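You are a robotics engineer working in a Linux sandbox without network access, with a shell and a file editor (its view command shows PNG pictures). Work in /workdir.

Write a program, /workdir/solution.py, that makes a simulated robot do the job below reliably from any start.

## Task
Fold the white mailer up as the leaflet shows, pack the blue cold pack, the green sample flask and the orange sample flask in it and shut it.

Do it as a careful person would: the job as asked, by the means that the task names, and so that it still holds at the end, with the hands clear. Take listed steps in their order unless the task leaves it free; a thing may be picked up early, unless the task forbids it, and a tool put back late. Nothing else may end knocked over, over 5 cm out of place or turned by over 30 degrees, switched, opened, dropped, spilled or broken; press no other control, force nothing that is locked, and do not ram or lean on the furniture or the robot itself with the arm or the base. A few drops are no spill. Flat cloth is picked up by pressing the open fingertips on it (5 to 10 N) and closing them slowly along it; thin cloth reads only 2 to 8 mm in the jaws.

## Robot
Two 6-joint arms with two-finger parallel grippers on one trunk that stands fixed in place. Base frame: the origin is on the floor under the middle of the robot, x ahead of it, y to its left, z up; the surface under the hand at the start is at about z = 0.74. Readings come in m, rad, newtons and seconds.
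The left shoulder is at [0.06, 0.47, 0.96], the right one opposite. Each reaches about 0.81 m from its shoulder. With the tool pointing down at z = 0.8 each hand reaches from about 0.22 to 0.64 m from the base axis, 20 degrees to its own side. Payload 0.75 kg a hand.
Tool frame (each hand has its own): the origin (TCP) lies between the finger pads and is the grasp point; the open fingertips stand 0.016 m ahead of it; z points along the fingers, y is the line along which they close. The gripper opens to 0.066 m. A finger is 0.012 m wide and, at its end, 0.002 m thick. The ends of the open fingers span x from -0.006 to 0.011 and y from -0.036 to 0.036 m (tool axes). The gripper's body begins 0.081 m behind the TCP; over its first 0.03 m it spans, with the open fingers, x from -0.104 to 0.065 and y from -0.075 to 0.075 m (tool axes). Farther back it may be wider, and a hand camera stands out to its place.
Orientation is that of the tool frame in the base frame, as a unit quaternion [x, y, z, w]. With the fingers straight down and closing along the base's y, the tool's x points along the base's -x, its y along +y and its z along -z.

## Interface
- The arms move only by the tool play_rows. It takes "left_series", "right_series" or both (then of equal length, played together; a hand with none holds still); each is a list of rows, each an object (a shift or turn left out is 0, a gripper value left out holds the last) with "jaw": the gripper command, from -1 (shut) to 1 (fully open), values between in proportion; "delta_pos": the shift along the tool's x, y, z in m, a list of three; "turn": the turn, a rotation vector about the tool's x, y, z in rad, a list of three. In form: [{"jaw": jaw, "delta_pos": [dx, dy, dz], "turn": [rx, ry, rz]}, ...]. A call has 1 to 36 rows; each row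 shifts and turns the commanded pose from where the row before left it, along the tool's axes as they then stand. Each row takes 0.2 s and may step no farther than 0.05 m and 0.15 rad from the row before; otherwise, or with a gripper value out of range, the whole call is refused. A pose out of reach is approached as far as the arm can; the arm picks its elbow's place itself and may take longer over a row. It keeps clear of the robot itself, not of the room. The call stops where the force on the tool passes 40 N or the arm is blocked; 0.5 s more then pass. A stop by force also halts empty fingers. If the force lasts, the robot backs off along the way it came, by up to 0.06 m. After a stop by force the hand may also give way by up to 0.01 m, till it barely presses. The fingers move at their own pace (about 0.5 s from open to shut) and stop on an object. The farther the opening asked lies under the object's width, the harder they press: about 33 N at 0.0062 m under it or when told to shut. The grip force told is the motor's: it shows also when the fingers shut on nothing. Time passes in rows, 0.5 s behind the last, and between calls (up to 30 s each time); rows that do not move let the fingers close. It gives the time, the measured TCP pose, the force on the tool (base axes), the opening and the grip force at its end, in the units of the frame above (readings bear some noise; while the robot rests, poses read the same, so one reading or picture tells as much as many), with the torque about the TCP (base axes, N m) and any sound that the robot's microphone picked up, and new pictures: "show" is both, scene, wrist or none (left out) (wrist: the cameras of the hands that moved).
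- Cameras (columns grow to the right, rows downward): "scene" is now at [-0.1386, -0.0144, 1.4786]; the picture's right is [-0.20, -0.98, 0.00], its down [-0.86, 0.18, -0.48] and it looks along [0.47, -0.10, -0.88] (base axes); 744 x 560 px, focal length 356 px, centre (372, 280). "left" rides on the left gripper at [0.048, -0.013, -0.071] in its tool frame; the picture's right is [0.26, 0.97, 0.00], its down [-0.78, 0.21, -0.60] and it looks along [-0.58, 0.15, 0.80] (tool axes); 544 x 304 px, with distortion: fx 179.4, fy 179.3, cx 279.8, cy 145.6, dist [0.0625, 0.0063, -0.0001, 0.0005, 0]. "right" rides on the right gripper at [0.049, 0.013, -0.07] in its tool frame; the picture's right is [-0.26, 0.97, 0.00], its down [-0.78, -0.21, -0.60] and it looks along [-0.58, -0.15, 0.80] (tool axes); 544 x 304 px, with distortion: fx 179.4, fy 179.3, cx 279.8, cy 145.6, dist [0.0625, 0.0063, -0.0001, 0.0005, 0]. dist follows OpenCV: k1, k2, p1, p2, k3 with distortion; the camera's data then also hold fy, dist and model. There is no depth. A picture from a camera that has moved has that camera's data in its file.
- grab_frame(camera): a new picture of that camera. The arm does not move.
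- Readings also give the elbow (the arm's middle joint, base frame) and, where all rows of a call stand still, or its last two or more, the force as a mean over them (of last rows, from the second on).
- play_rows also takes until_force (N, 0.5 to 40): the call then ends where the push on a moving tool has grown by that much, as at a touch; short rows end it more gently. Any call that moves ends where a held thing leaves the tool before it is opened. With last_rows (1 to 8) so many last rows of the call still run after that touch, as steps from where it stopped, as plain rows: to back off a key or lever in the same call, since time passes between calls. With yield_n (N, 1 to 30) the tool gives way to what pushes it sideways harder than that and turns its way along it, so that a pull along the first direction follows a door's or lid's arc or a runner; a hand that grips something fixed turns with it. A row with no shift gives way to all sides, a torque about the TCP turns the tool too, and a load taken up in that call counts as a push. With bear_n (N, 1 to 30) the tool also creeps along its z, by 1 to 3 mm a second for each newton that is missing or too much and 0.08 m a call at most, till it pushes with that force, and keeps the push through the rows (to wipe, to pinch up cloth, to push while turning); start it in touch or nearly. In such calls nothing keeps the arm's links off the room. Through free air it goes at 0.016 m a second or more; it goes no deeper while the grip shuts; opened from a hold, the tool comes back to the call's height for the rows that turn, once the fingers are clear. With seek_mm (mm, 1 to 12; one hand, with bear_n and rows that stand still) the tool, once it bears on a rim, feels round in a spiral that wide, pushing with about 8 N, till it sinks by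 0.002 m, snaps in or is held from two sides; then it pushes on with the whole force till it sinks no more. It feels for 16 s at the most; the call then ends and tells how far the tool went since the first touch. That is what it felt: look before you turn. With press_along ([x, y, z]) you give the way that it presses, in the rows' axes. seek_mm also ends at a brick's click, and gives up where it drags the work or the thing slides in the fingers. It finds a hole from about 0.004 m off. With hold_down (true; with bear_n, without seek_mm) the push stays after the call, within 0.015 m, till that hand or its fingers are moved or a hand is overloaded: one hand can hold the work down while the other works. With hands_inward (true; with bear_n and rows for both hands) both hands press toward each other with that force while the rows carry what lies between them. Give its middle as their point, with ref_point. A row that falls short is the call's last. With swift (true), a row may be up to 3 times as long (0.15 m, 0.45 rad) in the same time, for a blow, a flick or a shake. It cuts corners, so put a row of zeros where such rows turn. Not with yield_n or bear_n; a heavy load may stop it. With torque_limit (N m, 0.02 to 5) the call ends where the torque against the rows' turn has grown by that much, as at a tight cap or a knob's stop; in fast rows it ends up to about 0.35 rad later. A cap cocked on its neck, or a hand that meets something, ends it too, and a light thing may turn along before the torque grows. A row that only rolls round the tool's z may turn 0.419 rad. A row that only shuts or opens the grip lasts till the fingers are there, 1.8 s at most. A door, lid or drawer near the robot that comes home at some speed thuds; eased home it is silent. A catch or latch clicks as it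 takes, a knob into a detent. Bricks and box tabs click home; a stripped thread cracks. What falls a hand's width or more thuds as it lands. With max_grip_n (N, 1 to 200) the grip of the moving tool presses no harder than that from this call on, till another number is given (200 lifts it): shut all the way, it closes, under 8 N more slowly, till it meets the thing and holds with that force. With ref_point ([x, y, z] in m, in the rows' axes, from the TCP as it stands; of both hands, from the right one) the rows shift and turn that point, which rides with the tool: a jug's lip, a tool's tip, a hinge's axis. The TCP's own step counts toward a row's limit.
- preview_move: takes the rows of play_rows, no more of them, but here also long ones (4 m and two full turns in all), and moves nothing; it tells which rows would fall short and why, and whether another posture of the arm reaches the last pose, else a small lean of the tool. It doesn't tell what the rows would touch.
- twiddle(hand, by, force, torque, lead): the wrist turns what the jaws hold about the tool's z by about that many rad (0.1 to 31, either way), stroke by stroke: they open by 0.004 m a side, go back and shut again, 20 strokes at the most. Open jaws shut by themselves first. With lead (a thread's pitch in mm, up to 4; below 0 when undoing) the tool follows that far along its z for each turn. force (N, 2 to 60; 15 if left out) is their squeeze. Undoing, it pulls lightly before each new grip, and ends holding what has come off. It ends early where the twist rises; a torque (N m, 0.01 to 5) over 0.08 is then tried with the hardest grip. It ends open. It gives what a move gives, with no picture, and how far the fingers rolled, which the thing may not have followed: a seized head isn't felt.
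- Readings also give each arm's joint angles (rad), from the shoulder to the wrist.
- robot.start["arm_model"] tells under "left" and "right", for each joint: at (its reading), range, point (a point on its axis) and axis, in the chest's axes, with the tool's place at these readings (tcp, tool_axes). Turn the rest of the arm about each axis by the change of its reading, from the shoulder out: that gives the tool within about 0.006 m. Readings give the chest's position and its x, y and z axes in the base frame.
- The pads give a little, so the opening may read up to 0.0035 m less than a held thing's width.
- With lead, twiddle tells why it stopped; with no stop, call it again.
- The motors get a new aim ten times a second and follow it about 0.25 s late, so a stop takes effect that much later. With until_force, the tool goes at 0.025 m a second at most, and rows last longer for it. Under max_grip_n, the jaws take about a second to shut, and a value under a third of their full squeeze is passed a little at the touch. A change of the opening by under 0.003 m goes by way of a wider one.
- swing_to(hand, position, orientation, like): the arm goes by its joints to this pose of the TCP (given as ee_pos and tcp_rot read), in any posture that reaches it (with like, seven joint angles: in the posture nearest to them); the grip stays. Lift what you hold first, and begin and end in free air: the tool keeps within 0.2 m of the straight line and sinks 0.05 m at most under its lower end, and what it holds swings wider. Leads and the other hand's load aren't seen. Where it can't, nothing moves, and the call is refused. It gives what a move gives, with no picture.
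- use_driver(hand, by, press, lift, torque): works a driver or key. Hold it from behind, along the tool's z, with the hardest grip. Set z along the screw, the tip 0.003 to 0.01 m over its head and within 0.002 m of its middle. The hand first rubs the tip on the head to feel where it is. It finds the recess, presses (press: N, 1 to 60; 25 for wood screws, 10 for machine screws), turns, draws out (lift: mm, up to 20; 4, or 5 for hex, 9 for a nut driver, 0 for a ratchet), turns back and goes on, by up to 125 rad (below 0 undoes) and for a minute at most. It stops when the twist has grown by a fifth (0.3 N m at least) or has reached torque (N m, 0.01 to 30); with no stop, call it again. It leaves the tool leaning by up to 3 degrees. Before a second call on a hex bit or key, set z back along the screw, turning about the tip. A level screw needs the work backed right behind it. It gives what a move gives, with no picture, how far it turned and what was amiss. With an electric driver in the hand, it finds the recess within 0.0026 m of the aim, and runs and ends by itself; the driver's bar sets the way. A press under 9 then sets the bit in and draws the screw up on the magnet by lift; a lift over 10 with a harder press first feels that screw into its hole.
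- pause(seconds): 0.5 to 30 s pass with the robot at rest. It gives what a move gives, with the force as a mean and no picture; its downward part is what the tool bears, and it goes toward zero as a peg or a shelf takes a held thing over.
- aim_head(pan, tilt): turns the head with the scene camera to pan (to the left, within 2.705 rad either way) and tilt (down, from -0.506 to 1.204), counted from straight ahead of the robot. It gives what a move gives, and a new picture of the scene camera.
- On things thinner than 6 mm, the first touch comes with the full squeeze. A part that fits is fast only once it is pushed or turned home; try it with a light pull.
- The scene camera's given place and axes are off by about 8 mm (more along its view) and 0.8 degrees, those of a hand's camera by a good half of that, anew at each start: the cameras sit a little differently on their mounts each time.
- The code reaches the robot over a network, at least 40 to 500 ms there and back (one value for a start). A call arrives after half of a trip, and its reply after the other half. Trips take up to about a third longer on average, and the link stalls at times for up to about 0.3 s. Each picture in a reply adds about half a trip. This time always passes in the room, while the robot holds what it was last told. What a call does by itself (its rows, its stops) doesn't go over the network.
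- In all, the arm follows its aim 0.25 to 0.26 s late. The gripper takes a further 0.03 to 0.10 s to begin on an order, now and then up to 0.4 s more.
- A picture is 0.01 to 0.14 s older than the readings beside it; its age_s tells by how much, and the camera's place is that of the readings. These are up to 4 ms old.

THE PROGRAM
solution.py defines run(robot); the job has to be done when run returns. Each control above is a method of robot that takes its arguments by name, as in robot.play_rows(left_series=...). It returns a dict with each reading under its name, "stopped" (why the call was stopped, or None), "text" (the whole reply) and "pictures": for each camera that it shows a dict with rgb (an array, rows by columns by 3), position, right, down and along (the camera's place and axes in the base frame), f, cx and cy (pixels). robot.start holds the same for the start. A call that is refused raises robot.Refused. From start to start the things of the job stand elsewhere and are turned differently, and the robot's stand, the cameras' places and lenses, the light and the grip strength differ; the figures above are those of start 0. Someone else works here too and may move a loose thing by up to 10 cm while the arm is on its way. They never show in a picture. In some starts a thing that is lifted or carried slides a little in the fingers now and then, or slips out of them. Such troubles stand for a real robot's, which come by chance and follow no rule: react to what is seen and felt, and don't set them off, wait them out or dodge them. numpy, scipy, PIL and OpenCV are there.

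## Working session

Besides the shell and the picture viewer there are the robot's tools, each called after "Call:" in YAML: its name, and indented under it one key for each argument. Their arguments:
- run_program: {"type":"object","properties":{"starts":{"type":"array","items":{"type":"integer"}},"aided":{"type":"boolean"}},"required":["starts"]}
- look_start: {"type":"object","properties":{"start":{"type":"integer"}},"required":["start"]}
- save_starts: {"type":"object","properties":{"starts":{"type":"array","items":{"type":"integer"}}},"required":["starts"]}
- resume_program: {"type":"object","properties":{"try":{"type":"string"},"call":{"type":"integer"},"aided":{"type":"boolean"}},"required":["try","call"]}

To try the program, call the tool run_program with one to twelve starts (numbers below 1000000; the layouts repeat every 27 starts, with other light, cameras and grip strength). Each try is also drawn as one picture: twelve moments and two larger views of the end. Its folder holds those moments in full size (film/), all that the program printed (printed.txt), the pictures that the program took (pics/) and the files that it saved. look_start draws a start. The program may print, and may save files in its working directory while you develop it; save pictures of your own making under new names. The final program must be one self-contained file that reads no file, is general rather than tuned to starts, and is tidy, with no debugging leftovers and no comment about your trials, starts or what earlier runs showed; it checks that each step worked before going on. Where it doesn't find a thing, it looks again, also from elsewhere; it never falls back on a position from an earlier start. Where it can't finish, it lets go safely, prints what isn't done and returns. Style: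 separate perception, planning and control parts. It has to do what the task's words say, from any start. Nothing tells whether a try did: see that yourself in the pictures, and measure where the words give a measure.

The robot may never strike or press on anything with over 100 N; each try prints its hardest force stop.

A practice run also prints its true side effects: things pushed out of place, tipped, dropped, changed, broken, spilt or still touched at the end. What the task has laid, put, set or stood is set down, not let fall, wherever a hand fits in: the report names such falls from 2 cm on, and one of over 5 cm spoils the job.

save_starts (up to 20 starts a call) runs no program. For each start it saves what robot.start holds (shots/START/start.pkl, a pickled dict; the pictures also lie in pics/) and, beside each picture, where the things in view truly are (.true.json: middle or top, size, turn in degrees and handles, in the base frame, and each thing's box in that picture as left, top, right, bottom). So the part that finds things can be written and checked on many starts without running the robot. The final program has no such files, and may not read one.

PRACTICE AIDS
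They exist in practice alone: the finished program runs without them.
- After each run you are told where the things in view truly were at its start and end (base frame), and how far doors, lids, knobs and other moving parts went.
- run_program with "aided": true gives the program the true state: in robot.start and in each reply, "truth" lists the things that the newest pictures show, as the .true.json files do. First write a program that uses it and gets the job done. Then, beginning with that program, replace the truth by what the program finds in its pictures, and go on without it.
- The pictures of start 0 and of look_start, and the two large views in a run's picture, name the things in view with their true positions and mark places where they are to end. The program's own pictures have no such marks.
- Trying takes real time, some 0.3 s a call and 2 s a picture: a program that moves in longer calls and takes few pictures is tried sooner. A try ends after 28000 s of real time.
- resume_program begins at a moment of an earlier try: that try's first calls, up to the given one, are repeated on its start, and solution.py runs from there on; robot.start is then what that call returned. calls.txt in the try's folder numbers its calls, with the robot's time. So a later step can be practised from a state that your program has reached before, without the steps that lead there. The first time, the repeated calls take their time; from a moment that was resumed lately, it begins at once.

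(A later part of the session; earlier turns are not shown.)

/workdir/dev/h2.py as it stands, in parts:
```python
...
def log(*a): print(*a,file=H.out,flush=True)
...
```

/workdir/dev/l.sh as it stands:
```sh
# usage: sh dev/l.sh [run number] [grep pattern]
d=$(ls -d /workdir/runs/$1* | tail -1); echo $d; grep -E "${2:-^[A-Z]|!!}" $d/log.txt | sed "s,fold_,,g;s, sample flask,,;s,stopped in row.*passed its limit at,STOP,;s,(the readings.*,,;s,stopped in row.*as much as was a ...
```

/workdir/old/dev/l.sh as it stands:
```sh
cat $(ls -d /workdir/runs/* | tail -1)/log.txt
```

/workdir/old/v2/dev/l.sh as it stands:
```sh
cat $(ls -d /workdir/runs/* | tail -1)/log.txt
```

Call:
run_program:
  starts: [0,1,2,4,5,7,8,9]
  aided: true

```text
start 0: the program ran to its end; ended at 499 s after 289 calls; force stops 0; side effects: none; picture: runs/100_start0/film.png
truly, at the start (base frame, m): white mailer middle [0.268, -0.193, 0.741], turned -103.0 degrees; blue cold pack middle [0.342, 0.099, 0.748], turned -10.0 degrees; white mailer inside top [0.272, -0.194, 0.743], turned -103.0 degrees; green sample flask middle [0.441, 0.019, 0.749], turned -83.0 degrees; orange sample flask middle [0.483, -0.438, 0.749], turned -77.0 degrees; white mailer right lid wing middle [0.431, -0.343, 0.741], turned to 0.0 degrees (shut 90.0, open 0.0); white mailer left wall top middle [0.306, -0.026, 0.741], turned to 0.0 degrees (shut 90.0, open 0.0); white mailer left inner wall middle [0.314, 0.014, 0.741], turned to 0.0 degrees (shut 90.0, open 0.0); white mailer right back ear middle [0.336, -0.328, 0.741], turned to 0.0 degrees (shut 90.0, open 0.0); white mailer left outer wall middle [0.297, -0.066, 0.741], turned to -0.0 degrees (shut 90.0, open 0.0); white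 mailer left front ear middle [0.201, -0.059, 0.741], turned to -0.0 degrees (shut 90.0, open 0.0); white mailer lid middle [0.455, -0.235, 0.741], turned to -0.0 degrees (shut 90.0, open 0.0); white mailer left back ear middle [0.386, -0.101, 0.741], turned to 0.0 degrees (shut 90.0, open 0.0); white mailer back wall middle [0.362, -0.215, 0.741], turned to -0.0 degrees (shut 90.0, open 0.0); white mailer tuck flap middle [0.544, -0.255, 0.741], turned to -0.0 degrees (shut 90.0, open 0.0); white mailer right outer wall middle [0.24, -0.321, 0.741], turned to -0.0 degrees (shut 90.0, open 0.0)
truly, at the end (base frame, m): white mailer middle [0.354, -0.124, 0.741], turned -83.0 degrees; blue cold pack middle [0.418, 0.112, 0.748], turned -10.0 degrees; white mailer inside top [0.358, -0.124, 0.743], turned -83.0 degrees; green sample flask middle [0.522, 0.049, 0.749], turned -83.0 degrees; orange sample flask middle [0.471, -0.459, 0.749], turned -78.0 degrees; yellow cream spout middle [0.291, 0.262, 0.76], turned -55.0 degrees; white mailer left lid wing middle [0.429, -0.005, 0.87], turned to 1.3 degrees (shut 90.0, open 0.0); white mailer right inner wall middle [0.378, -0.335, 0.742], turned to -0.1 degrees (shut 90.0, open 0.0); white mailer left wall top middle [0.338, 0.019, 0.8], turned to 41.1 degrees (shut 90.0, open 0.0); white mailer right lid wing middle [0.455, -0.224, 0.87], turned to -0.8 degrees (shut 90.0, open 0.0); white mailer left inner wall middle [0.341, -0.014, 0.82], turned to 64.7 degrees (shut 90.0, open 0.0); white mailer right wall top middle [0.374, -0.295, 0.742], turned to 0.3 degrees (shut 90.0, open 0.0); milk tank middle [0.515, 0.245, 0.782], turned -90.0 degrees; white mailer right front ear middle [0.287, -0.249, 0.77], turned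 to 0.3 degrees (shut 90.0, open 0.0); white mailer left outer wall middle [0.34, -0.006, 0.769], turned to 47.2 degrees (shut 90.0, open 0.0); white mailer right outer wall middle [0.369, -0.255, 0.742], turned to 0.0 degrees (shut 90.0, open 0.0)
truly, parts that move: white mailer right lid wing turns from 90 (shut) to 0 (open) degrees: 0 at the start, -6.6 to 4 on the way, -0.8 at the end; white mailer left wall top turns from 90 (shut) to 0 (open) degrees: 0 at the start, -0.2 to 76.6 on the way, 41.1 at the end; white mailer left inner wall turns from 90 (shut) to 0 (open) degrees: 0 at the start, -0.2 to 113.3 on the way, 64.7 at the end; white mailer right back ear turns from 90 (shut) to 0 (open) degrees: 0 at the start, -69.7 to 0.3 on the way, -28.3 at the end; white mailer left outer wall turns from 90 (shut) to 0 (open) degrees: -0 at the start, -0.4 to 90.3 on the way, 47.2 at the end; white mailer left front ear turns from 90 (shut) to 0 (open) degrees: -0 at the start, -2.5 to 158.6 on the way, 80.3 at the end; white mailer lid turns from 90 (shut) to 0 (open) degrees: -0 at the start, -23.9 to 11.6 on the way, -6.2 at the end; white mailer left back ear turns from 90 (shut) to 0 (open) degrees: 0 at the start, -69.7 to 136.7 on the way, 77.3 at the end
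FAILED fold the left wall over its ears the right hand has no proper hold of the front wall

start 1: the program ran to its end; ended at 472 s after 271 calls; force stops 1, the hardest at 40 N; side effects: none; picture: runs/100_start1/film.png
truly, at the start (base frame, m): white mailer middle [0.264, -0.191, 0.741], turned -86.0 degrees; blue cold pack middle [0.332, 0.104, 0.748], turned 13.0 degrees; white mailer inside top [0.268, -0.191, 0.743], turned -86.0 degrees; green sample flask middle [0.582, 0.0, 0.749], turned -74.0 degrees; orange sample flask middle [0.471, -0.399, 0.749], turned -113.0 degrees; white mailer left inner wall middle [0.248, 0.02, 0.741], turned to 0.0 degrees (shut 90.0, open 0.0); white mailer left back ear middle [0.35, -0.068, 0.741], turned to 0.0 degrees (shut 90.0, open 0.0); white mailer left wall top middle [0.251, -0.02, 0.741], turned to 0.0 degrees (shut 90.0, open 0.0); white mailer left outer wall middle [0.254, -0.06, 0.741], turned to -0.0 degrees (shut 90.0, open 0.0); white mailer left lid wing middle [0.446, -0.067, 0.741], turned to 0.0 degrees (shut 90.0, open 0.0); white mailer right back ear middle [0.368, -0.3, 0.741], turned to 0.0 degrees (shut 90.0, open 0.0); white mailer right lid wing middle [0.463, -0.286, 0.741], turned to 0.0 degrees (shut 90.0, open 0.0); white mailer right outer wall middle [0.274, -0.322, 0.741], turned to -0.0 degrees (shut 90.0, open 0.0); white mailer right wall top middle [0.277, -0.362, 0.741], turned to 0.0 degrees (shut 90.0, open 0.0); white mailer back wall middle [0.36, -0.184, 0.741], turned to -0.0 degrees (shut 90.0, open 0.0); yellow cream spout middle [0.291, 0.262, 0.76], turned -55.0 degrees
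truly, at the end (base frame, m): white mailer middle [0.315, -0.123, 0.741], turned -86.0 degrees; blue cold pack middle [0.415, 0.116, 0.748], turned 13.0 degrees; white mailer inside top [0.319, -0.123, 0.743], turned -86.0 degrees; green sample flask middle [0.582, 0.0, 0.749], turned -74.0 degrees; orange sample flask middle [0.476, -0.458, 0.749], turned -114.0 degrees; yellow cream spout middle [0.291, 0.262, 0.76], turned -55.0 degrees; white mailer right lid wing middle [0.405, -0.227, 0.871], turned to 0.3 degrees (shut 90.0, open 0.0); white mailer left lid wing middle [0.39, -0.008, 0.871], turned to 1.2 degrees (shut 90.0, open 0.0); white mailer right inner wall middle [0.33, -0.335, 0.742], turned to -0.2 degrees (shut 90.0, open 0.0); white mailer left wall top middle [0.306, 0.02, 0.801], turned to 41.4 degrees (shut 90.0, open 0.0); white mailer left inner wall middle [0.308, -0.013, 0.821], turned to 63.6 degrees (shut 90.0, open 0.0); white mailer right wall top middle [0.327, -0.294, 0.742], turned to 0.2 degrees (shut 90.0, open 0.0); milk tank middle [0.515, 0.245, 0.782], turned -90.0 degrees; white mailer right back ear middle [0.4, -0.231, 0.775], turned to -28.9 degrees (shut 90.0, open 0.0); white mailer left outer wall middle [0.307, -0.005, 0.77], turned to 48.6 degrees (shut 90.0, open 0.0); white mailer right outer wall middle [0.324, -0.254, 0.742], turned to 0.0 degrees (shut 90.0, open 0.0)
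truly, parts that move: white mailer left inner wall turns from 90 (shut) to 0 (open) degrees: 0 at the start, 0 to 113.2 on the way, 63.6 at the end; white mailer left back ear turns from 90 (shut) to 0 (open) degrees: 0 at the start, -66 to 131.4 on the way, 79.5 at the end; white mailer left wall top turns from 90 (shut) to 0 (open) degrees: 0 at the start, -0.4 to 78.1 on the way, 41.4 at the end; white mailer left outer wall turns from 90 (shut) to 0 (open) degrees: -0 at the start, -0.5 to 90.4 on the way, 48.6 at the end; white mailer left lid wing turns from 90 (shut) to 0 (open) degrees: 0 at the start, 0 to 2.2 on the way, 1.2 at the end; white mailer right back ear turns from 90 (shut) to 0 (open) degrees: 0 at the start, -66 to 0.3 on the way, -28.9 at the end; white mailer right lid wing turns from 90 (shut) to 0 (open) degrees: 0 at the start, -5.1 to 9.2 on the way, 0.3 at the end; white mailer right outer wall turns from 90 (shut) to 0 (open) degrees: -0 at the start, -0.1 to 2.5 on the way, 0 at the end
FAILED fold the left wall over its ears the left wall does not roll over

start 2: the program ran to its end; ended at 706 s after 407 calls; force stops 1, the hardest at 40 N; side effects: well sample was dropped, not set down; picture: runs/100_start2/film.png
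truly, at the start (base frame, m): white mailer middle [0.281, -0.218, 0.741], turned -87.0 degrees; blue cold pack middle [0.355, 0.085, 0.748], turned -21.0 degrees; white mailer inside top [0.285, -0.218, 0.743], turned -87.0 degrees; green sample flask middle [0.485, 0.019, 0.749], turned -100.0 degrees; orange sample flask middle [0.426, -0.479, 0.749], turned -119.0 degrees; white mailer left inner wall middle [0.27, -0.006, 0.741], turned to 0.0 degrees (shut 90.0, open 0.0); white mailer left wall top middle [0.272, -0.046, 0.741], turned to 0.0 degrees (shut 90.0, open 0.0); white mailer left back ear middle [0.37, -0.096, 0.741], turned to 0.0 degrees (shut 90.0, open 0.0); white mailer right back ear middle [0.382, -0.329, 0.741], turned to 0.0 degrees (shut 90.0, open 0.0); white mailer left outer wall middle [0.274, -0.087, 0.741], turned to -0.0 degrees (shut 90.0, open 0.0); white mailer right wall top middle [0.29, -0.389, 0.741], turned to 0.0 degrees (shut 90.0, open 0.0); white mailer right outer wall middle [0.288, -0.349, 0.741], turned to -0.0 degrees (shut 90.0, open 0.0); white mailer right inner wall middle [0.293, -0.43, 0.741], turned to 0.0 degrees (shut 90.0, open 0.0); white mailer right lid wing middle [0.478, -0.317, 0.741], turned to 0.0 degrees (shut 90.0, open 0.0); white mailer left lid wing middle [0.466, -0.098, 0.741], turned to 0.0 degrees (shut 90.0, open 0.0); white mailer back wall middle [0.378, -0.213, 0.741], turned to -0.0 degrees (shut 90.0, open 0.0)
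truly, at the end (base frame, m): white mailer middle [0.337, -0.28, 0.741], turned -90.0 degrees; blue cold pack middle [0.339, -0.256, 0.751], turned 0.0 degrees; white mailer inside top [0.341, -0.28, 0.743], turned -90.0 degrees; green sample flask middle [0.218, -0.041, 0.749], turned 22.0 degrees; orange sample flask middle [0.426, -0.479, 0.749], turned -119.0 degrees; white mailer right lid wing middle [0.411, -0.39, 0.873], turned to 1.0 degrees (shut 90.0, open 0.0); white mailer right wall top middle [0.337, -0.37, 0.817], turned to 85.3 degrees (shut 90.0, open 0.0); white mailer tuck flap middle [0.428, -0.28, 0.963], turned to 0.1 degrees (shut 90.0, open 0.0); white mailer lid middle [0.412, -0.28, 0.873], turned to -5.9 degrees (shut 90.0, open 0.0); white mailer right outer wall middle [0.337, -0.373, 0.779], turned to 89.6 degrees (shut 90.0, open 0.0); white mailer right inner wall middle [0.337, -0.366, 0.78], turned to 94.2 degrees (shut 90.0, open 0.0); yellow cream spout middle [0.291, 0.262, 0.76], turned -55.0 degrees; white mailer back wall middle [0.399, -0.28, 0.779], turned to 85.8 degrees (shut 90.0, open 0.0); white mailer front wall middle [0.275, -0.28, 0.779], turned to 84.6 degrees (shut 90.0, open 0.0); milk tank middle [0.515, 0.245, 0.782], turned -90.0 degrees; white mailer left lid wing middle [0.412, -0.17, 0.872], turned to -0.0 degrees (shut 90.0, open 0.0)
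truly, parts that move: white mailer left inner wall turns from 90 (shut) to 0 (open) degrees: 0 at the start, 0 to 109.4 on the way, 87.9 at the end; white mailer left wall top turns from 90 (shut) to 0 (open) degrees: 0 at the start, 0 to 97.7 on the way, 91.5 at the end; white mailer left back ear turns from 90 (shut) to 0 (open) degrees: 0 at the start, -65.2 to 133.3 on the way, 89.5 at the end; white mailer right back ear turns from 90 (shut) to 0 (open) degrees: 0 at the start, -65.2 to 155.7 on the way, 89.5 at the end; white mailer left outer wall turns from 90 (shut) to 0 (open) degrees: -0 at the start, -1.3 to 90.3 on the way, 89.6 at the end; white mailer right wall top turns from 90 (shut) to 0 (open) degrees: 0 at the start, -0.5 to 93.9 on the way, 85.3 at the end; white mailer right outer wall turns from 90 (shut) to 0 (open) degrees: -0 at the start, -0.1 to 90.8 on the way, 89.6 at the end; white mailer right inner wall turns from 90 (shut) to 0 (open) degrees: 0 at the start, -0.2 to 109.9 on the way, 94.2 at the end
FAILED pack the green sample flask the green sample flask is not to be seen

start 4: the program ran to its end; ended at 775 s after 378 calls; force stops 0; side effects: none; picture: runs/100_start4/film.png
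truly, at the start (base frame, m): white mailer middle [0.281, -0.23, 0.741], turned -76.0 degrees; blue cold pack middle [0.406, 0.1, 0.748], turned -18.0 degrees; white mailer inside top [0.285, -0.229, 0.743], turned -76.0 degrees; green sample flask middle [0.523, 0.026, 0.749], turned -53.0 degrees; orange sample flask middle [0.432, -0.425, 0.749], turned -99.0 degrees; white mailer left back ear middle [0.346, -0.094, 0.741], turned to 0.0 degrees (shut 90.0, open 0.0); white mailer left lid wing middle [0.441, -0.077, 0.741], turned to 0.0 degrees (shut 90.0, open 0.0); white mailer left inner wall middle [0.231, -0.024, 0.741], turned to 0.0 degrees (shut 90.0, open 0.0); white mailer left wall top middle [0.24, -0.063, 0.741], turned to 0.0 degrees (shut 90.0, open 0.0); white mailer left outer wall middle [0.25, -0.102, 0.741], turned to -0.0 degrees (shut 90.0, open 0.0); white mailer right outer wall middle [0.313, -0.357, 0.741], turned to -0.0 degrees (shut 90.0, open 0.0); white mailer back wall middle [0.375, -0.207, 0.741], turned to -0.0 degrees (shut 90.0, open 0.0); white mailer right wall top middle [0.322, -0.397, 0.741], turned to 0.0 degrees (shut 90.0, open 0.0); white mailer right back ear middle [0.402, -0.32, 0.741], turned to 0.0 degrees (shut 90.0, open 0.0); white mailer lid middle [0.467, -0.184, 0.741], turned to -0.0 degrees (shut 90.0, open 0.0); white mailer right front ear middle [0.217, -0.365, 0.741], turned to -0.0 degrees (shut 90.0, open 0.0)
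truly, at the end (base frame, m): white mailer middle [0.355, -0.089, 0.741], turned -91.0 degrees; green sample flask middle [0.358, -0.12, 0.752], turned -2.0 degrees; yellow cream spout middle [0.291, 0.262, 0.76], turned -55.0 degrees; white mailer left wall top middle [0.356, 0.001, 0.816], turned to 92.0 degrees (shut 90.0, open 0.0); white mailer left outer wall middle [0.356, 0.005, 0.779], turned to 89.6 degrees (shut 90.0, open 0.0); milk tank middle [0.515, 0.245, 0.782], turned -90.0 degrees; white mailer right wall top middle [0.354, -0.179, 0.816], turned to 90.6 degrees (shut 90.0, open 0.0); orange float middle [0.325, 0.415, 0.75], turned -90.0 degrees; brass bowl nut middle [0.215, 0.4, 0.746], turned -180.0 degrees; white mailer right outer wall middle [0.354, -0.182, 0.779], turned to 89.6 degrees (shut 90.0, open 0.0); white mailer lid middle [0.355, -0.089, 0.814], turned to 91.3 degrees (shut 90.0, open 0.0); white mailer right inner wall middle [0.354, -0.175, 0.779], turned to 88.8 degrees (shut 90.0, open 0.0); white mailer right lid wing middle [0.356, -0.168, 0.786], turned to 95.3 degrees (shut 90.0, open 0.0); blue float chamber middle [0.47, 0.415, 0.758], turned -90.0 degrees; white mailer tuck flap middle [0.298, -0.088, 0.778], turned to 88.3 degrees (shut 90.0, open 0.0); white mailer front wall middle [0.292, -0.088, 0.779], turned to 84.5 degrees (shut 90.0, open 0.0)
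truly, parts that move: white mailer left back ear turns from 90 (shut) to 0 (open) degrees: 0 at the start, -72.8 to 89.5 on the way, 89.5 at the end; white mailer left lid wing turns from 90 (shut) to 0 (open) degrees: 0 at the start, -0.1 to 172 on the way, 103.1 at the end; white mailer left inner wall turns from 90 (shut) to 0 (open) degrees: 0 at the start, 0 to 109.9 on the way, 87.4 at the end; white mailer left wall top turns from 90 (shut) to 0 (open) degrees: 0 at the start, 0 to 97.7 on the way, 92 at the end; white mailer left outer wall turns from 90 (shut) to 0 (open) degrees: -0 at the start, -0.4 to 90.3 on the way, 89.6 at the end; white mailer right outer wall turns from 90 (shut) to 0 (open) degrees: -0 at the start, -1.1 to 90.3 on the way, 89.6 at the end; white mailer back wall turns from 90 (shut) to 0 (open) degrees: -0 at the start, -0.6 to 161.2 on the way, 91 at the end; white mailer right wall top turns from 90 (shut) to 0 (open) degrees: 0 at the start, -0.1 to 95 on the way, 90.6 at the end

start 5: the program ran to its end; ended at 449 s after 225 calls; force stops 1, the hardest at 43 N; side effects: none; picture: runs/100_start5/film.png
truly, at the start (base frame, m): white mailer middle [0.253, -0.186, 0.741], turned -78.0 degrees; blue cold pack middle [0.399, 0.07, 0.748], turned -16.0 degrees; white mailer inside top [0.257, -0.185, 0.743], turned -78.0 degrees; green sample flask middle [0.589, 0.01, 0.749], turned -73.0 degrees; orange sample flask middle [0.437, -0.397, 0.749], turned -132.0 degrees; white mailer left back ear middle [0.321, -0.052, 0.741], turned to 0.0 degrees (shut 90.0, open 0.0); white mailer left wall top middle [0.216, -0.019, 0.741], turned to 0.0 degrees (shut 90.0, open 0.0); white mailer left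 outer wall middle [0.225, -0.058, 0.741], turned to -0.0 degrees (shut 90.0, open 0.0); white mailer left inner wall middle [0.207, 0.021, 0.741], turned to 0.0 degrees (shut 90.0, open 0.0); white mailer left lid wing middle [0.416, -0.038, 0.741], turned to 0.0 degrees (shut 90.0, open 0.0); white mailer back wall middle [0.348, -0.165, 0.741], turned to -0.0 degrees (shut 90.0, open 0.0); white mailer right back ear middle [0.371, -0.279, 0.741], turned to 0.0 degrees (shut 90.0, open 0.0); white mailer right outer wall middle [0.282, -0.314, 0.741], turned to -0.0 degrees (shut 90.0, open 0.0); white mailer lid middle [0.44, -0.145, 0.741], turned to -0.0 degrees (shut 90.0, open 0.0); white mailer right wall top middle [0.29, -0.354, 0.741], turned to 0.0 degrees (shut 90.0, open 0.0); white mailer right inner wall middle [0.299, -0.393, 0.741], turned to 0.0 degrees (shut 90.0, open 0.0)
truly, at the end (base frame, m): white mailer middle [0.392, -0.118, 0.741], turned -84.0 degrees; blue cold pack middle [0.413, 0.116, 0.748], turned -16.0 degrees; white mailer inside top [0.396, -0.118, 0.743], turned -84.0 degrees; green sample flask middle [0.589, 0.01, 0.749], turned -73.0 degrees; orange sample flask middle [0.473, -0.455, 0.749], turned -132.0 degrees; yellow cream spout middle [0.291, 0.262, 0.76], turned -55.0 degrees; white mailer left wall top middle [0.376, 0.025, 0.8], turned to 41.8 degrees (shut 90.0, open 0.0); white mailer right inner wall middle [0.415, -0.329, 0.742], turned to -0.1 degrees (shut 90.0, open 0.0); white mailer left lid wing middle [0.465, 0.001, 0.871], turned to 1.2 degrees (shut 90.0, open 0.0); white mailer left inner wall middle [0.379, -0.008, 0.819], turned to 65.7 degrees (shut 90.0, open 0.0); white mailer right lid wing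 middle [0.489, -0.218, 0.871], turned to 0.8 degrees (shut 90.0, open 0.0); white mailer right wall top middle [0.411, -0.289, 0.742], turned to 0.4 degrees (shut 90.0, open 0.0); milk tank middle [0.515, 0.245, 0.782], turned -90.0 degrees; white mailer right front ear middle [0.324, -0.243, 0.77], turned to 0.4 degrees (shut 90.0, open 0.0); white mailer left outer wall middle [0.378, 0.0, 0.769], turned to 47.3 degrees (shut 90.0, open 0.0); white mailer right outer wall middle [0.406, -0.248, 0.741], turned to -0.0 degrees (shut 90.0, open 0.0)
truly, parts that move: white mailer left back ear turns from 90 (shut) to 0 (open) degrees: 0 at the start, -74.5 to 140.7 on the way, 78.5 at the end; white mailer left wall top turns from 90 (shut) to 0 (open) degrees: 0 at the start, -0.5 to 78.7 on the way, 41.8 at the end; white mailer left outer wall turns from 90 (shut) to 0 (open) degrees: -0 at the start, -0.4 to 90.3 on the way, 47.3 at the end; white mailer left inner wall turns from 90 (shut) to 0 (open) degrees: 0 at the start, -0.1 to 113.7 on the way, 65.7 at the end; white mailer left lid wing turns from 90 (shut) to 0 (open) degrees: 0 at the start, -0.4 to 1.8 on the way, 1.2 at the end; white mailer back wall turns from 90 (shut) to 0 (open) degrees: -0 at the start, -0.4 to 161.8 on the way, 81.2 at the end; white mailer right back ear turns from 90 (shut) to 0 (open) degrees: 0 at the start, -74.5 to 0 on the way, -29.3 at the end; white mailer right outer wall turns from 90 (shut) to 0 (open) degrees: -0 at the start, -0.4 to 2.5 on the way, -0 at the end
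FAILED fold the left wall over its ears the right hand has no proper hold of the front wall

start 7: the program ran to its end; ended at 728 s after 433 calls; force stops 0; side effects: none; picture: runs/100_start7/film.png
truly, at the start (base frame, m): white mailer middle [0.264, -0.211, 0.741], turned -109.0 degrees; blue cold pack middle [0.339, 0.108, 0.748], turned 8.0 degrees; white mailer inside top [0.268, -0.212, 0.743], turned -109.0 degrees; green sample flask middle [0.528, -0.074, 0.749], turned -98.0 degrees; orange sample flask middle [0.515, -0.454, 0.749], turned -75.0 degrees; white mailer left inner wall middle [0.332, -0.01, 0.741], turned to 0.0 degrees (shut 90.0, open 0.0); white mailer left wall top middle [0.319, -0.048, 0.741], turned to 0.0 degrees (shut 90.0, open 0.0); white mailer left outer wall middle [0.306, -0.087, 0.741], turned to -0.0 degrees (shut 90.0, open 0.0); white mailer left back ear middle [0.392, -0.131, 0.741], turned to 0.0 degrees (shut 90.0, open 0.0); white mailer left front ear middle [0.211, -0.07, 0.741], turned to -0.0 degrees (shut 90.0, open 0.0); white mailer left lid wing middle [0.481, -0.167, 0.741], turned to 0.0 degrees (shut 90.0, open 0.0); white mailer right lid wing middle [0.411, -0.376, 0.741], turned to 0.0 degrees (shut 90.0, open 0.0); white mailer right back ear middle [0.318, -0.352, 0.741], turned to 0.0 degrees (shut 90.0, open 0.0); milk tank middle [0.515, 0.245, 0.782], turned -90.0 degrees; white mailer back wall middle [0.356, -0.242, 0.741], turned to -0.0 degrees (shut 90.0, open 0.0); yellow cream spout middle [0.291, 0.262, 0.76], turned -55.0 degrees
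truly, at the end (base frame, m): white mailer middle [0.353, -0.089, 0.741], turned -92.0 degrees; green sample flask middle [0.353, -0.118, 0.752], turned -3.0 degrees; orange sample flask middle [0.357, -0.067, 0.769], turned -2.0 degrees; yellow cream spout middle [0.291, 0.262, 0.76], turned -55.0 degrees; white mailer left wall top middle [0.356, 0.001, 0.816], turned to 92.7 degrees (shut 90.0, open 0.0); white mailer left outer wall middle [0.356, 0.005, 0.779], turned to 89.6 degrees (shut 90.0, open 0.0); milk tank middle [0.515, 0.245, 0.782], turned -90.0 degrees; white mailer left inner wall middle [0.355, -0.002, 0.779], turned to 86.7 degrees (shut 90.0, open 0.0); white mailer right wall top middle [0.35, -0.179, 0.816], turned to 91.1 degrees (shut 90.0, open 0.0); orange float middle [0.325, 0.415, 0.75], turned -90.0 degrees; brass bowl nut middle [0.215, 0.4, 0.746], turned -180.0 degrees; white mailer right outer wall middle [0.35, -0.182, 0.779], turned to 89.6 degrees (shut 90.0, open 0.0); white mailer lid middle [0.356, -0.089, 0.814], turned to 93.8 degrees (shut 90.0, open 0.0); white mailer right inner wall middle [0.35, -0.175, 0.779], turned to 88.4 degrees (shut 90.0, open 0.0); white mailer right lid wing middle [0.355, -0.169, 0.786], turned to 93.8 degrees (shut 90.0, open 0.0); blue float chamber middle [0.47, 0.415, 0.758], turned -90.0 degrees
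truly, parts that move: white mailer left inner wall turns from 90 (shut) to 0 (open) degrees: 0 at the start, -0.1 to 99.9 on the way, 86.7 at the end; white mailer left wall top turns from 90 (shut) to 0 (open) degrees: 0 at the start, -0.1 to 97.8 on the way, 92.7 at the end; white mailer left outer wall turns from 90 (shut) to 0 (open) degrees: -0 at the start, -0.4 to 90.3 on the way, 89.6 at the end; white mailer left back ear turns from 90 (shut) to 0 (open) degrees: 0 at the start, -72.2 to 138.3 on the way, 89.5 at the end; white mailer left front ear turns from 90 (shut) to 0 (open) degrees: -0 at the start, -1.4 to 158 on the way, 89.5 at the end; white mailer left lid wing turns from 90 (shut) to 0 (open) degrees: 0 at the start, -0.4 to 172 on the way, 103.1 at the end; white mailer right lid wing turns from 90 (shut) to 0 (open) degrees: 0 at the start, 0 to 172 on the way, 93.8 at the end; white mailer right back ear turns from 90 (shut) to 0 (open) degrees: 0 at the start, -72.2 to 154.5 on the way, 89.5 at the end

start 8: the program ran to its end; ended at 646 s after 380 calls; force stops 0; side effects: none; picture: runs/100_start8/film.png
truly, at the start (base frame, m): white mailer middle [0.316, -0.193, 0.741], turned -90.0 degrees; blue cold pack middle [0.401, 0.081, 0.748], turned -8.0 degrees; white mailer inside top [0.32, -0.193, 0.743], turned -90.0 degrees; green sample flask middle [0.533, 0.053, 0.749], turned -84.0 degrees; orange sample flask middle [0.6, -0.402, 0.749], turned -77.0 degrees; white mailer left inner wall middle [0.315, 0.019, 0.741], turned to 0.0 degrees (shut 90.0, open 0.0); white mailer left wall top middle [0.315, -0.021, 0.741], turned to 0.0 degrees (shut 90.0, open 0.0); white mailer left outer wall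 middle [0.316, -0.062, 0.741], turned to -0.0 degrees (shut 90.0, open 0.0); white mailer left back ear middle [0.411, -0.076, 0.741], turned to 0.0 degrees (shut 90.0, open 0.0); white mailer left front ear middle [0.221, -0.077, 0.741], turned to -0.0 degrees (shut 90.0, open 0.0); white mailer right outer wall middle [0.317, -0.324, 0.741], turned to -0.0 degrees (shut 90.0, open 0.0); yellow cream spout middle [0.291, 0.262, 0.76], turned -55.0 degrees; white mailer back wall middle [0.413, -0.192, 0.741], turned to -0.0 degrees (shut 90.0, open 0.0); white mailer right back ear middle [0.412, -0.309, 0.741], turned to 0.0 degrees (shut 90.0, open 0.0); milk tank middle [0.515, 0.245, 0.782], turned -90.0 degrees; white mailer right wall top middle [0.317, -0.365, 0.741], turned to 0.0 degrees (shut 90.0, open 0.0)
truly, at the end (base frame, m): white mailer middle [0.356, -0.086, 0.741], turned -91.0 degrees; green sample flask middle [0.36, -0.116, 0.752], turned -2.0 degrees; yellow cream spout middle [0.291, 0.262, 0.76], turned -55.0 degrees; white mailer left wall top middle [0.358, 0.005, 0.816], turned to 90.8 degrees (shut 90.0, open 0.0); white mailer left outer wall middle [0.358, 0.008, 0.779], turned to 89.6 degrees (shut 90.0, open 0.0); milk tank middle [0.515, 0.245, 0.782], turned -90.0 degrees; white mailer left inner wall middle [0.358, 0.001, 0.779], turned to 88.7 degrees (shut 90.0, open 0.0); white mailer right wall top middle [0.354, -0.176, 0.817], turned to 80.1 degrees (shut 90.0, open 0.0); orange float middle [0.325, 0.415, 0.75], turned -90.0 degrees; brass bowl nut middle [0.215, 0.4, 0.746], turned 180.0 degrees; white mailer right outer wall middle [0.354, -0.179, 0.779], turned to 89.7 degrees (shut 90.0, open 0.0); white mailer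 lid middle [0.359, -0.086, 0.814], turned to 93.5 degrees (shut 90.0, open 0.0); white mailer right inner wall middle [0.354, -0.172, 0.781], turned to 99.2 degrees (shut 90.0, open 0.0); white mailer right lid wing middle [0.359, -0.166, 0.786], turned to 93.7 degrees (shut 90.0, open 0.0); blue float chamber middle [0.47, 0.415, 0.758], turned -90.0 degrees; white mailer tuck flap middle [0.301, -0.085, 0.778], turned to 85.8 degrees (shut 90.0, open 0.0)
truly, parts that move: white mailer left inner wall turns from 90 (shut) to 0 (open) degrees: 0 at the start, 0 to 110.3 on the way, 88.7 at the end; white mailer left wall top turns from 90 (shut) to 0 (open) degrees: 0 at the start, -0.3 to 97.9 on the way, 90.8 at the end; white mailer left outer wall turns from 90 (shut) to 0 (open) degrees: -0 at the start, -0.4 to 90.4 on the way, 89.6 at the end; white mailer left back ear turns from 90 (shut) to 0 (open) degrees: 0 at the start, -71.5 to 134.6 on the way, 89.5 at the end; white mailer left front ear turns from 90 (shut) to 0 (open) degrees: -0 at the start, -2.9 to 156.8 on the way, 89.5 at the end; white mailer right outer wall turns from 90 (shut) to 0 (open) degrees: -0 at the start, -0 to 90.4 on the way, 89.7 at the end; white mailer back wall turns from 90 (shut) to 0 (open) degrees: -0 at the start, -0.9 to 161.1 on the way, 88.8 at the end; white mailer right back ear turns from 90 (shut) to 0 (open) degrees: 0 at the start, -71.5 to 153.4 on the way, 89.5 at the end
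solution.py:585: RuntimeWarning: invalid value encountered in scalar divide
  spill = coloured[grown(inside, 8) & ~grown(inside, 3)].sum() / inside.sum()

start 9: the program ran to its end; ended at 647 s after 384 calls; force stops 0; side effects: none; picture: runs/100_start9/film.png
truly, at the start (base frame, m): white mailer middle [0.305, -0.211, 0.741], turned -81.0 degrees; blue cold pack middle [0.386, 0.087, 0.748], turned -21.0 degrees; white mailer inside top [0.309, -0.211, 0.743], turned -81.0 degrees; green sample flask middle [0.511, 0.048, 0.749], turned -105.0 degrees; orange sample flask middle [0.444, -0.449, 0.749], turned -114.0 degrees; white mailer right wall top middle [0.331, -0.381, 0.741], turned to 0.0 degrees (shut 90.0, open 0.0); white mailer right inner wall middle [0.337, -0.421, 0.741], turned to 0.0 degrees (shut 90.0, open 0.0); white mailer right outer wall middle [0.325, -0.341, 0.741], turned to -0.0 degrees (shut 90.0, open 0.0); white mailer right back ear middle [0.417, -0.312, 0.741], turned to 0.0 degrees (shut 90.0, open 0.0); white mailer left inner wall middle [0.273, -0.002, 0.741], turned to 0.0 degrees (shut 90.0, open 0.0); white mailer left wall top middle [0.279, -0.042, 0.741], turned to 0.0 degrees (shut 90.0, open 0.0); white mailer right front ear middle [0.229, -0.341, 0.741], turned to -0.0 degrees (shut 90.0, open 0.0); white mailer left outer wall middle [0.285, -0.082, 0.741], turned to -0.0 degrees (shut 90.0, open 0.0); white mailer right lid wing middle [0.511, -0.291, 0.741], turned to 0.0 degrees (shut 90.0, open 0.0); white mailer left back ear middle [0.381, -0.082, 0.741], turned to 0.0 degrees (shut 90.0, open 0.0); white mailer back wall middle [0.401, -0.197, 0.741], turned to -0.0 degrees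 (shut 90.0, open 0.0)
truly, at the end (base frame, m): white mailer middle [0.354, -0.084, 0.741], turned -90.0 degrees; green sample flask middle [0.355, -0.116, 0.752], turned 0.0 degrees; yellow cream spout middle [0.291, 0.262, 0.76], turned -55.0 degrees; white mailer left wall top middle [0.355, 0.006, 0.816], turned to 91.7 degrees (shut 90.0, open 0.0); white mailer left outer wall middle [0.355, 0.009, 0.779], turned to 89.6 degrees (shut 90.0, open 0.0); white mailer left inner wall middle [0.355, 0.002, 0.779], turned to 87.8 degrees (shut 90.0, open 0.0); milk tank middle [0.515, 0.245, 0.782], turned -90.0 degrees; white mailer right wall top middle [0.354, -0.174, 0.817], turned to 87.8 degrees (shut 90.0, open 0.0); orange float middle [0.325, 0.415, 0.75], turned -90.0 degrees; brass bowl nut middle [0.215, 0.4, 0.746], turned -180.0 degrees; white mailer right outer wall middle [0.354, -0.178, 0.779], turned to 89.6 degrees (shut 90.0, open 0.0); white mailer lid middle [0.36, -0.084, 0.814], turned to 95.3 degrees (shut 90.0, open 0.0); white mailer right inner wall middle [0.354, -0.171, 0.78], turned to 91.7 degrees (shut 90.0, open 0.0); white mailer right lid wing middle [0.361, -0.165, 0.786], turned to 93.4 degrees (shut 90.0, open 0.0); blue float chamber middle [0.47, 0.415, 0.758], turned -90.0 degrees; white mailer tuck flap middle [0.301, -0.084, 0.778], turned to 83.8 degrees (shut 90.0, open 0.0)
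truly, parts that move: white mailer right wall top turns from 90 (shut) to 0 (open) degrees: 0 at the start, -0.2 to 94.7 on the way, 87.8 at the end; white mailer right inner wall turns from 90 (shut) to 0 (open) degrees: 0 at the start, -0.1 to 109.7 on the way, 91.7 at the end; white mailer right outer wall turns from 90 (shut) to 0 (open) degrees: -0 at the start, -0 to 90.5 on the way, 89.6 at the end; white mailer right back ear turns from 90 (shut) to 0 (open) degrees: 0 at the start, -72.5 to 146.4 on the way, 89.5 at the end; white mailer left inner wall turns from 90 (shut) to 0 (open) degrees: 0 at the start, 0 to 109.9 on the way, 87.8 at the end; white mailer left wall top turns from 90 (shut) to 0 (open) degrees: 0 at the start, -0.1 to 96.4 on the way, 91.7 at the end; white mailer right front ear turns from 90 (shut) to 0 (open) degrees: -0 at the start, -0 to 149.5 on the way, 89.6 at the end; white mailer left outer wall turns from 90 (shut) to 0 (open) degrees: -0 at the start, -0.4 to 90.3 on the way, 89.6 at the end
```

```bash
cd /workdir; for s in 0 1 2 4 5 7 8 9; do sh dev/l.sh 100_start$s '^T|STOP|S END' 150; done
```

```text
/workdir/runs/100_start0
T #91 TROUBLE back: the back wall did not rise
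T #210 TROUBLE leftW>rollW>checkW: the left wall has sprung back
T #243 TROUBLE leftW>rollW: the left wall does not roll over
T #276 TROUBLE leftW>rollW: the left wall does not roll over
T #285 TROUBLE leftW>take_front>pinch>check_grip: the right hand has no proper hold of the front wall
T FAILED fold the left wall over its ears the right hand has no proper hold of the front wall
/workdir/runs/100_start1
T #167 TROUBLE leftW>rollW>checkW: the left wall has sprung back
T #201 TROUBLE leftW>rollW: a hand met something: STOP 40 N 
T #234 TROUBLE leftW>rollW: the left wall does not roll over
T #267 TROUBLE leftW>rollW: the left wall does not roll over
T FAILED fold the left wall over its ears the left wall does not roll over
/workdir/runs/100_start2
T #64 TROUBLE back>take_handle>pinch: a hand met something: STOP 40 N 
T #102 TROUBLE back: the back wall did not rise
T #336 TROUBLE pack>set_in>check_grip: the right hand has no proper hold of the green
T FAILED pack the green the green sample flask is not to be seen
/workdir/runs/100_start4
S END ck#377 t773 real 900 (356 -87 -0.7) LFe=90 LBe=90 Lo=90 Lt=92 Li=87 Rt=91 Lw=103
/workdir/runs/100_start5
T #169 TROUBLE leftW>rollW>checkW: the left wall has sprung back
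T #203 TROUBLE leftW>rollW: a hand met something: STOP 43 N 
T #212 TROUBLE leftW>take_front>pinch>check_grip: the right hand has no proper hold of the front wall
T #221 TROUBLE leftW>take_front>pinch>check_grip: the right hand has no proper hold of the front wall
T FAILED fold the left wall over its ears the right hand has no proper hold of the front wall
/workdir/runs/100_start7
T #87 TROUBLE back>take_handle>pinch>check_grip: the left hand has no proper hold of the blank's end
S END ck#432 t727 real 908 (350 -86 -1.6) LFe=90 LBe=90 Lo=90 Lt=93 Li=87 Rt=91 Lw=103
/workdir/runs/100_start8
S END ck#379 t645 real 810 (353 -86 -0.3) LFe=90 LBe=90 Lo=90 Lt=91 Li=89 Rt=80 Lw=103
/workdir/runs/100_start9
S END ck#383 t646 real 813 (354 -87 -0.8) LFe=90 LBe=90 Lo=90 Lt=92 Li=88 Rt=88 Lw=103
```

```bash
cd /workdir; cat > dev/seg.sh <<'E'
# usage: sh dev/seg.sh run from to [width] [sed filter]   (calls from..to)
d=$(ls -d /workdir/runs/$1* | tail -1)
python3 - $d/log.txt $2 $3 ${4:-200} "$5" <<'P'
import sys,re
f,a,b,w,drop=sys.argv[1],int(sys.argv[2]),int(sys.argv[3]),int(sys.argv[4]),sys.argv[5]
for l in open(f):
    m=re.search(r'#(\d+)',l)
    if m and a<=int(m[1])<=b:
        l=re.sub(r'stopped in row.*passed its limit at','STOP',l.strip()); l=re.sub(r'\(the readings.*','',l); l=re.sub(r' hand out of reach. approached as far as the arm can: row \d*','',l)
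        l=re.sub(r'(#\d+ )\w+>',r'\1',l); l=l.replace('fold_','').replace('_wall','W').replace('heard: ','').replace(' sample flask','')
        if drop: l=re.sub(r' ('+drop+r')=-?\d+','',l)
        print(l[:w])
P
E
sh dev/seg.sh 100_start0 117 175 190 'RBe|lid|Rw|Lw|RFe'
```

```text
#117 let_go R5 [16 -20 81] e[1 -1 -2] F[-1 -1 -5] w65.8
#118 slide_by_handle L4 [5 208 42] e[0 0 1] F[-5 5 3] w1.8
L #119 t196 back>slide_by_handle (308 -211 -0.3) err (2 0 -1.0) Lo=2/6 Lt=13/9 Li=34/34 mis 0.002 | B=8
#120 travel R14 [278 -157 89] e[0 3 -3] F[-14 2 4] w0.0
#121 back L3 [-22 200 76] e[-1 -1 -1] F[4 -8 -4] w1.8
#122 back R5 [275 -42 50] e[-3 8 -2] F[11 0 -6] w0.0
#123 back L3 [-6 206 36] e[-2 5 -5] F[-5 7 5] w1.8
#124 back R6 [229 -48 147] e[1 2 -3] F[13 1 -8] w0.0
#125 back R6 [135 -46 198] e[3 -2 1] F[10 0 -5] w0.0
#126 back R6 [44 -30 148] e[3 0 2] F[-8 -2 4] w0.0
L #127 t211 back (295 -205 -2.2) err (-1 1 -0.6) B=87/88/8 mis 0.0 | Li=40
#128 overbend_back R15 [13 -16 48] e[4 -1 3] F[8 3 -2] w0.0
#129 overbend_back R4 [6 -15 45] e[-3 0 0] F[4 -3 7] w0.0
#130 overbend_back R4 [-2 -14 40] e[-11 1 -5] F[10 -2 14] w0.0
#131 overbend_back R4 [-7 -14 37] e[-16 1 -8] F[11 -1 17] w0.0
#132 overbend_back R4 [-15 -14 34] e[-24 1 -11] F[11 -3 18] w0.0
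#133 overbend_back R4 [-17 -13 32] e[-26 2 -13] F[16 -1 18] w0.0
#134 overbend_back R4 [-24 -13 28] e[-33 2 -17] F[14 -1 19] w0.0
#135 overbend_back R4 [-31 -13 23] e[-40 2 -22] F[14 0 16] w0.0
#136 overbend_back R9 [79 -16 65] e[0 -1 1] F[-12 -6 3] w0.0
L #137 t228 back (277 -208 -6.5) err (0 0 -0.2) B=86/90/-7 LBe=-33/-33/-33 mis 0.0 | Lt=7 Li=42
S ck#138 t231 real 290 step 3: fold up the front wall
#139 travel R19 [40 -239 192] e[0 1 2] F[6 -1 1] w66.0
#140 slide_by_handle L5 [50 238 42] e[1 -2 1] F[-7 5 4] w1.8
L #141 t237 front>slide_by_handle (339 -177 -3.6) err (2 -1 -0.2) Lo=2/4 Lt=16/8 Li=36/38 mis 0.0 |
#142 travel R7 [-80 -172 201] e[0 -2 1] F[5 4 2] w66.0
#143 front L5 [26 205 64] e[1 0 2] F[-8 6 4] w1.7 R5 [-107 -62 147] e[1 -4 -2] F[0 -7 0] w66.0
#144 front R5 [-97 -59 95] e[-26 -1 9] F[0 2 4] w66.0  !! right (row 3: the arm would meet the robot's body; short by 0.008 m and 0.0 rad)
#145 front R2 [-72 -63 82] e[-1 -5 -4] F[-2 -2 -6] w66.0
#146 pinch R3 [-70 -62 84] e[1 -4 -2] F[0 -1 0] w2.0
#147 front L4 [16 203 57] e[-1 -1 0] F[10 -6 -4] w1.7 R4 [-71 -63 73] e[1 -5 -2] F[-4 -8 1] w2.0
#148 front L4 [10 204 49] e[0 0 -2] F[9 -8 -6] w1.7 R4 [-68 -62 58] e[0 -4 -5] F[-6 -5 5] w2.0
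#149 front L4 [3 203 41] e[1 0 0] F[8 -7 -5] w1.7 R4 [-59 -62 39] e[-1 -4 -4] F[-5 -5 4] w2.0
#150 front L1 [1 204 39] e[-1 1 -2] F[6 -6 -4] w1.8
#151 front R7 [-60 -60 39] e[-2 -2 -4] F[5 6 1] w3.6
#152 pinch R2 [-60 -60 40] e[-2 -2 -3] F[5 5 -1] w2.0
#153 let_go L4 [1 231 76] e[1 -1 0] F[6 -6 -6] w27.3
#154 settle_front R2 [-61 -63 39] e[-3 -5 -4] F[1 2 -1] w2.0
L #155 t257 front>settle_front (338 -177 -1.6) err (4 0 -0.4) F=92/88 B=82/85 Li=3/21 mis 0.0 | LBe=-25 Lt=0
S ck#156 t259 real 323 step 4: fold the left wall over its ears
#157 travel L14 [-85 183 66] e[-2 -1 -2] F[5 -8 -4] w0.0 (334 -178 -1.2) tilt 3 F=88 B=85 Li=21
#158 ears L5 [-84 125 29] e[-1 1 1] F[-4 9 4] w0.0 (334 -178 -1.2) tilt 3 F=88 B=85 LBe=-25 Li=21
#159 ears L9 [-19 101 27] e[0 2 -1] F[-6 11 3] w0.0 (337 -181 -3.7) tilt 3 F=88 B=85 LFe=82 LBe=-25 Li=21
#160 ears L5 [-28 61 28] e[10 6 0] F[-4 12 4] w0.0 (336 -181 -2.4) tilt 3 F=88 B=85 LFe=159 LBe=-25 Li=21
#161 ears L9 [-10 165 66] e[1 1 -2] F[7 -10 -4] w0.0 (335 -180 -2.0) tilt 3 F=88 B=85 LFe=81 LBe=-25 Li=21
#162 travel L4 [102 178 66] e[4 3 -1] F[-9 6 4] w0.0 (335 -180 -2.0) tilt 3 F=88 B=85 LFe=81 LBe=-25 Li=21
#163 ears L5 [96 115 28] e[-2 -1 1] F[-10 12 4] w0.0 (335 -181 -2.4) tilt 3 F=89 B=85 LFe=81 LBe=-17 Li=21
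#164 ears L6 [49 135 25] e[-1 -2 -2] F[9 -9 -7] w0.0 (335 -181 -2.1) tilt 3 F=89 B=88 LFe=81 LBe=23 Li=21
#165 ears L6 [19 95 26] e[2 2 -1] F[-7 11 5] w0.0 (335 -181 -2.1) tilt 3 F=89 B=90 LFe=81 LBe=90 Li=21
#166 ears L7 [18 180 66] e[-2 -1 -1] F[7 -7 -5] w0.0 (335 -181 -2.1) tilt 3 F=89 B=90 LFe=81 LBe=44 Li=21
#167 travel L14 [44 195 83] e[-2 0 1] F[-3 9 4] w0.0 (335 -181 -2.1) tilt 3 F=89 B=90 LFe=81 LBe=44 Li=21
#168 ears L5 [45 136 43] e[-2 1 1] F[-3 9 4] w0.0 (335 -181 -2.1) tilt 3 F=89 B=90 LFe=81 LBe=44 Li=21
#169 ears L6 [17 93 30] e[1 1 0] F[-4 13 4] w0.0 (335 -181 -2.7) tilt 3 F=89 B=90 LBe=92 Li=21
#170 ears L4 [34 62 28] e[0 2 -2] F[-8 16 3] w0.0 (336 -181 -2.9) tilt 3 F=89 B=80 LBe=137 Li=21
#171 ears L10 [21 166 75] e[1 1 -1] F[4 -10 -5] w0.0 (332 -176 -1.1) tilt 2 F=88 B=80 LFe=62 LBe=69 Li=21
#172 travel L12 [-3 274 132] e[0 -1 2] F[7 -5 -3] w0.0 (332 -177 -1.2) tilt 2 F=89 B=80 LFe=62 LBe=69 Li=21
L #173 t295 leftW>check_ears (335 -177 -1.7) err (3 -1 -0.5) LFe=61/62 LBe=68/69 B=78/80 Li=2/21 mis 0.0 | Lt=0
#174 leftW L8 [-8 274 16] e[0 -1 1] F[-5 3 5] w0.0 R8 [-64 -62 36] e[-6 -6 -7] F[5 5 0] w2.0 (330 -178 -2.4) tilt 2 F=80 B=81 LFe=62 Li=21
#175 leftW L3 [-7 232 15] e[2 2 0] F[-5 7 3] w0.0 (330 -180 -2.7) F=80 B=81 LFe=63 LBe=69 Lt=3 Li=27
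```

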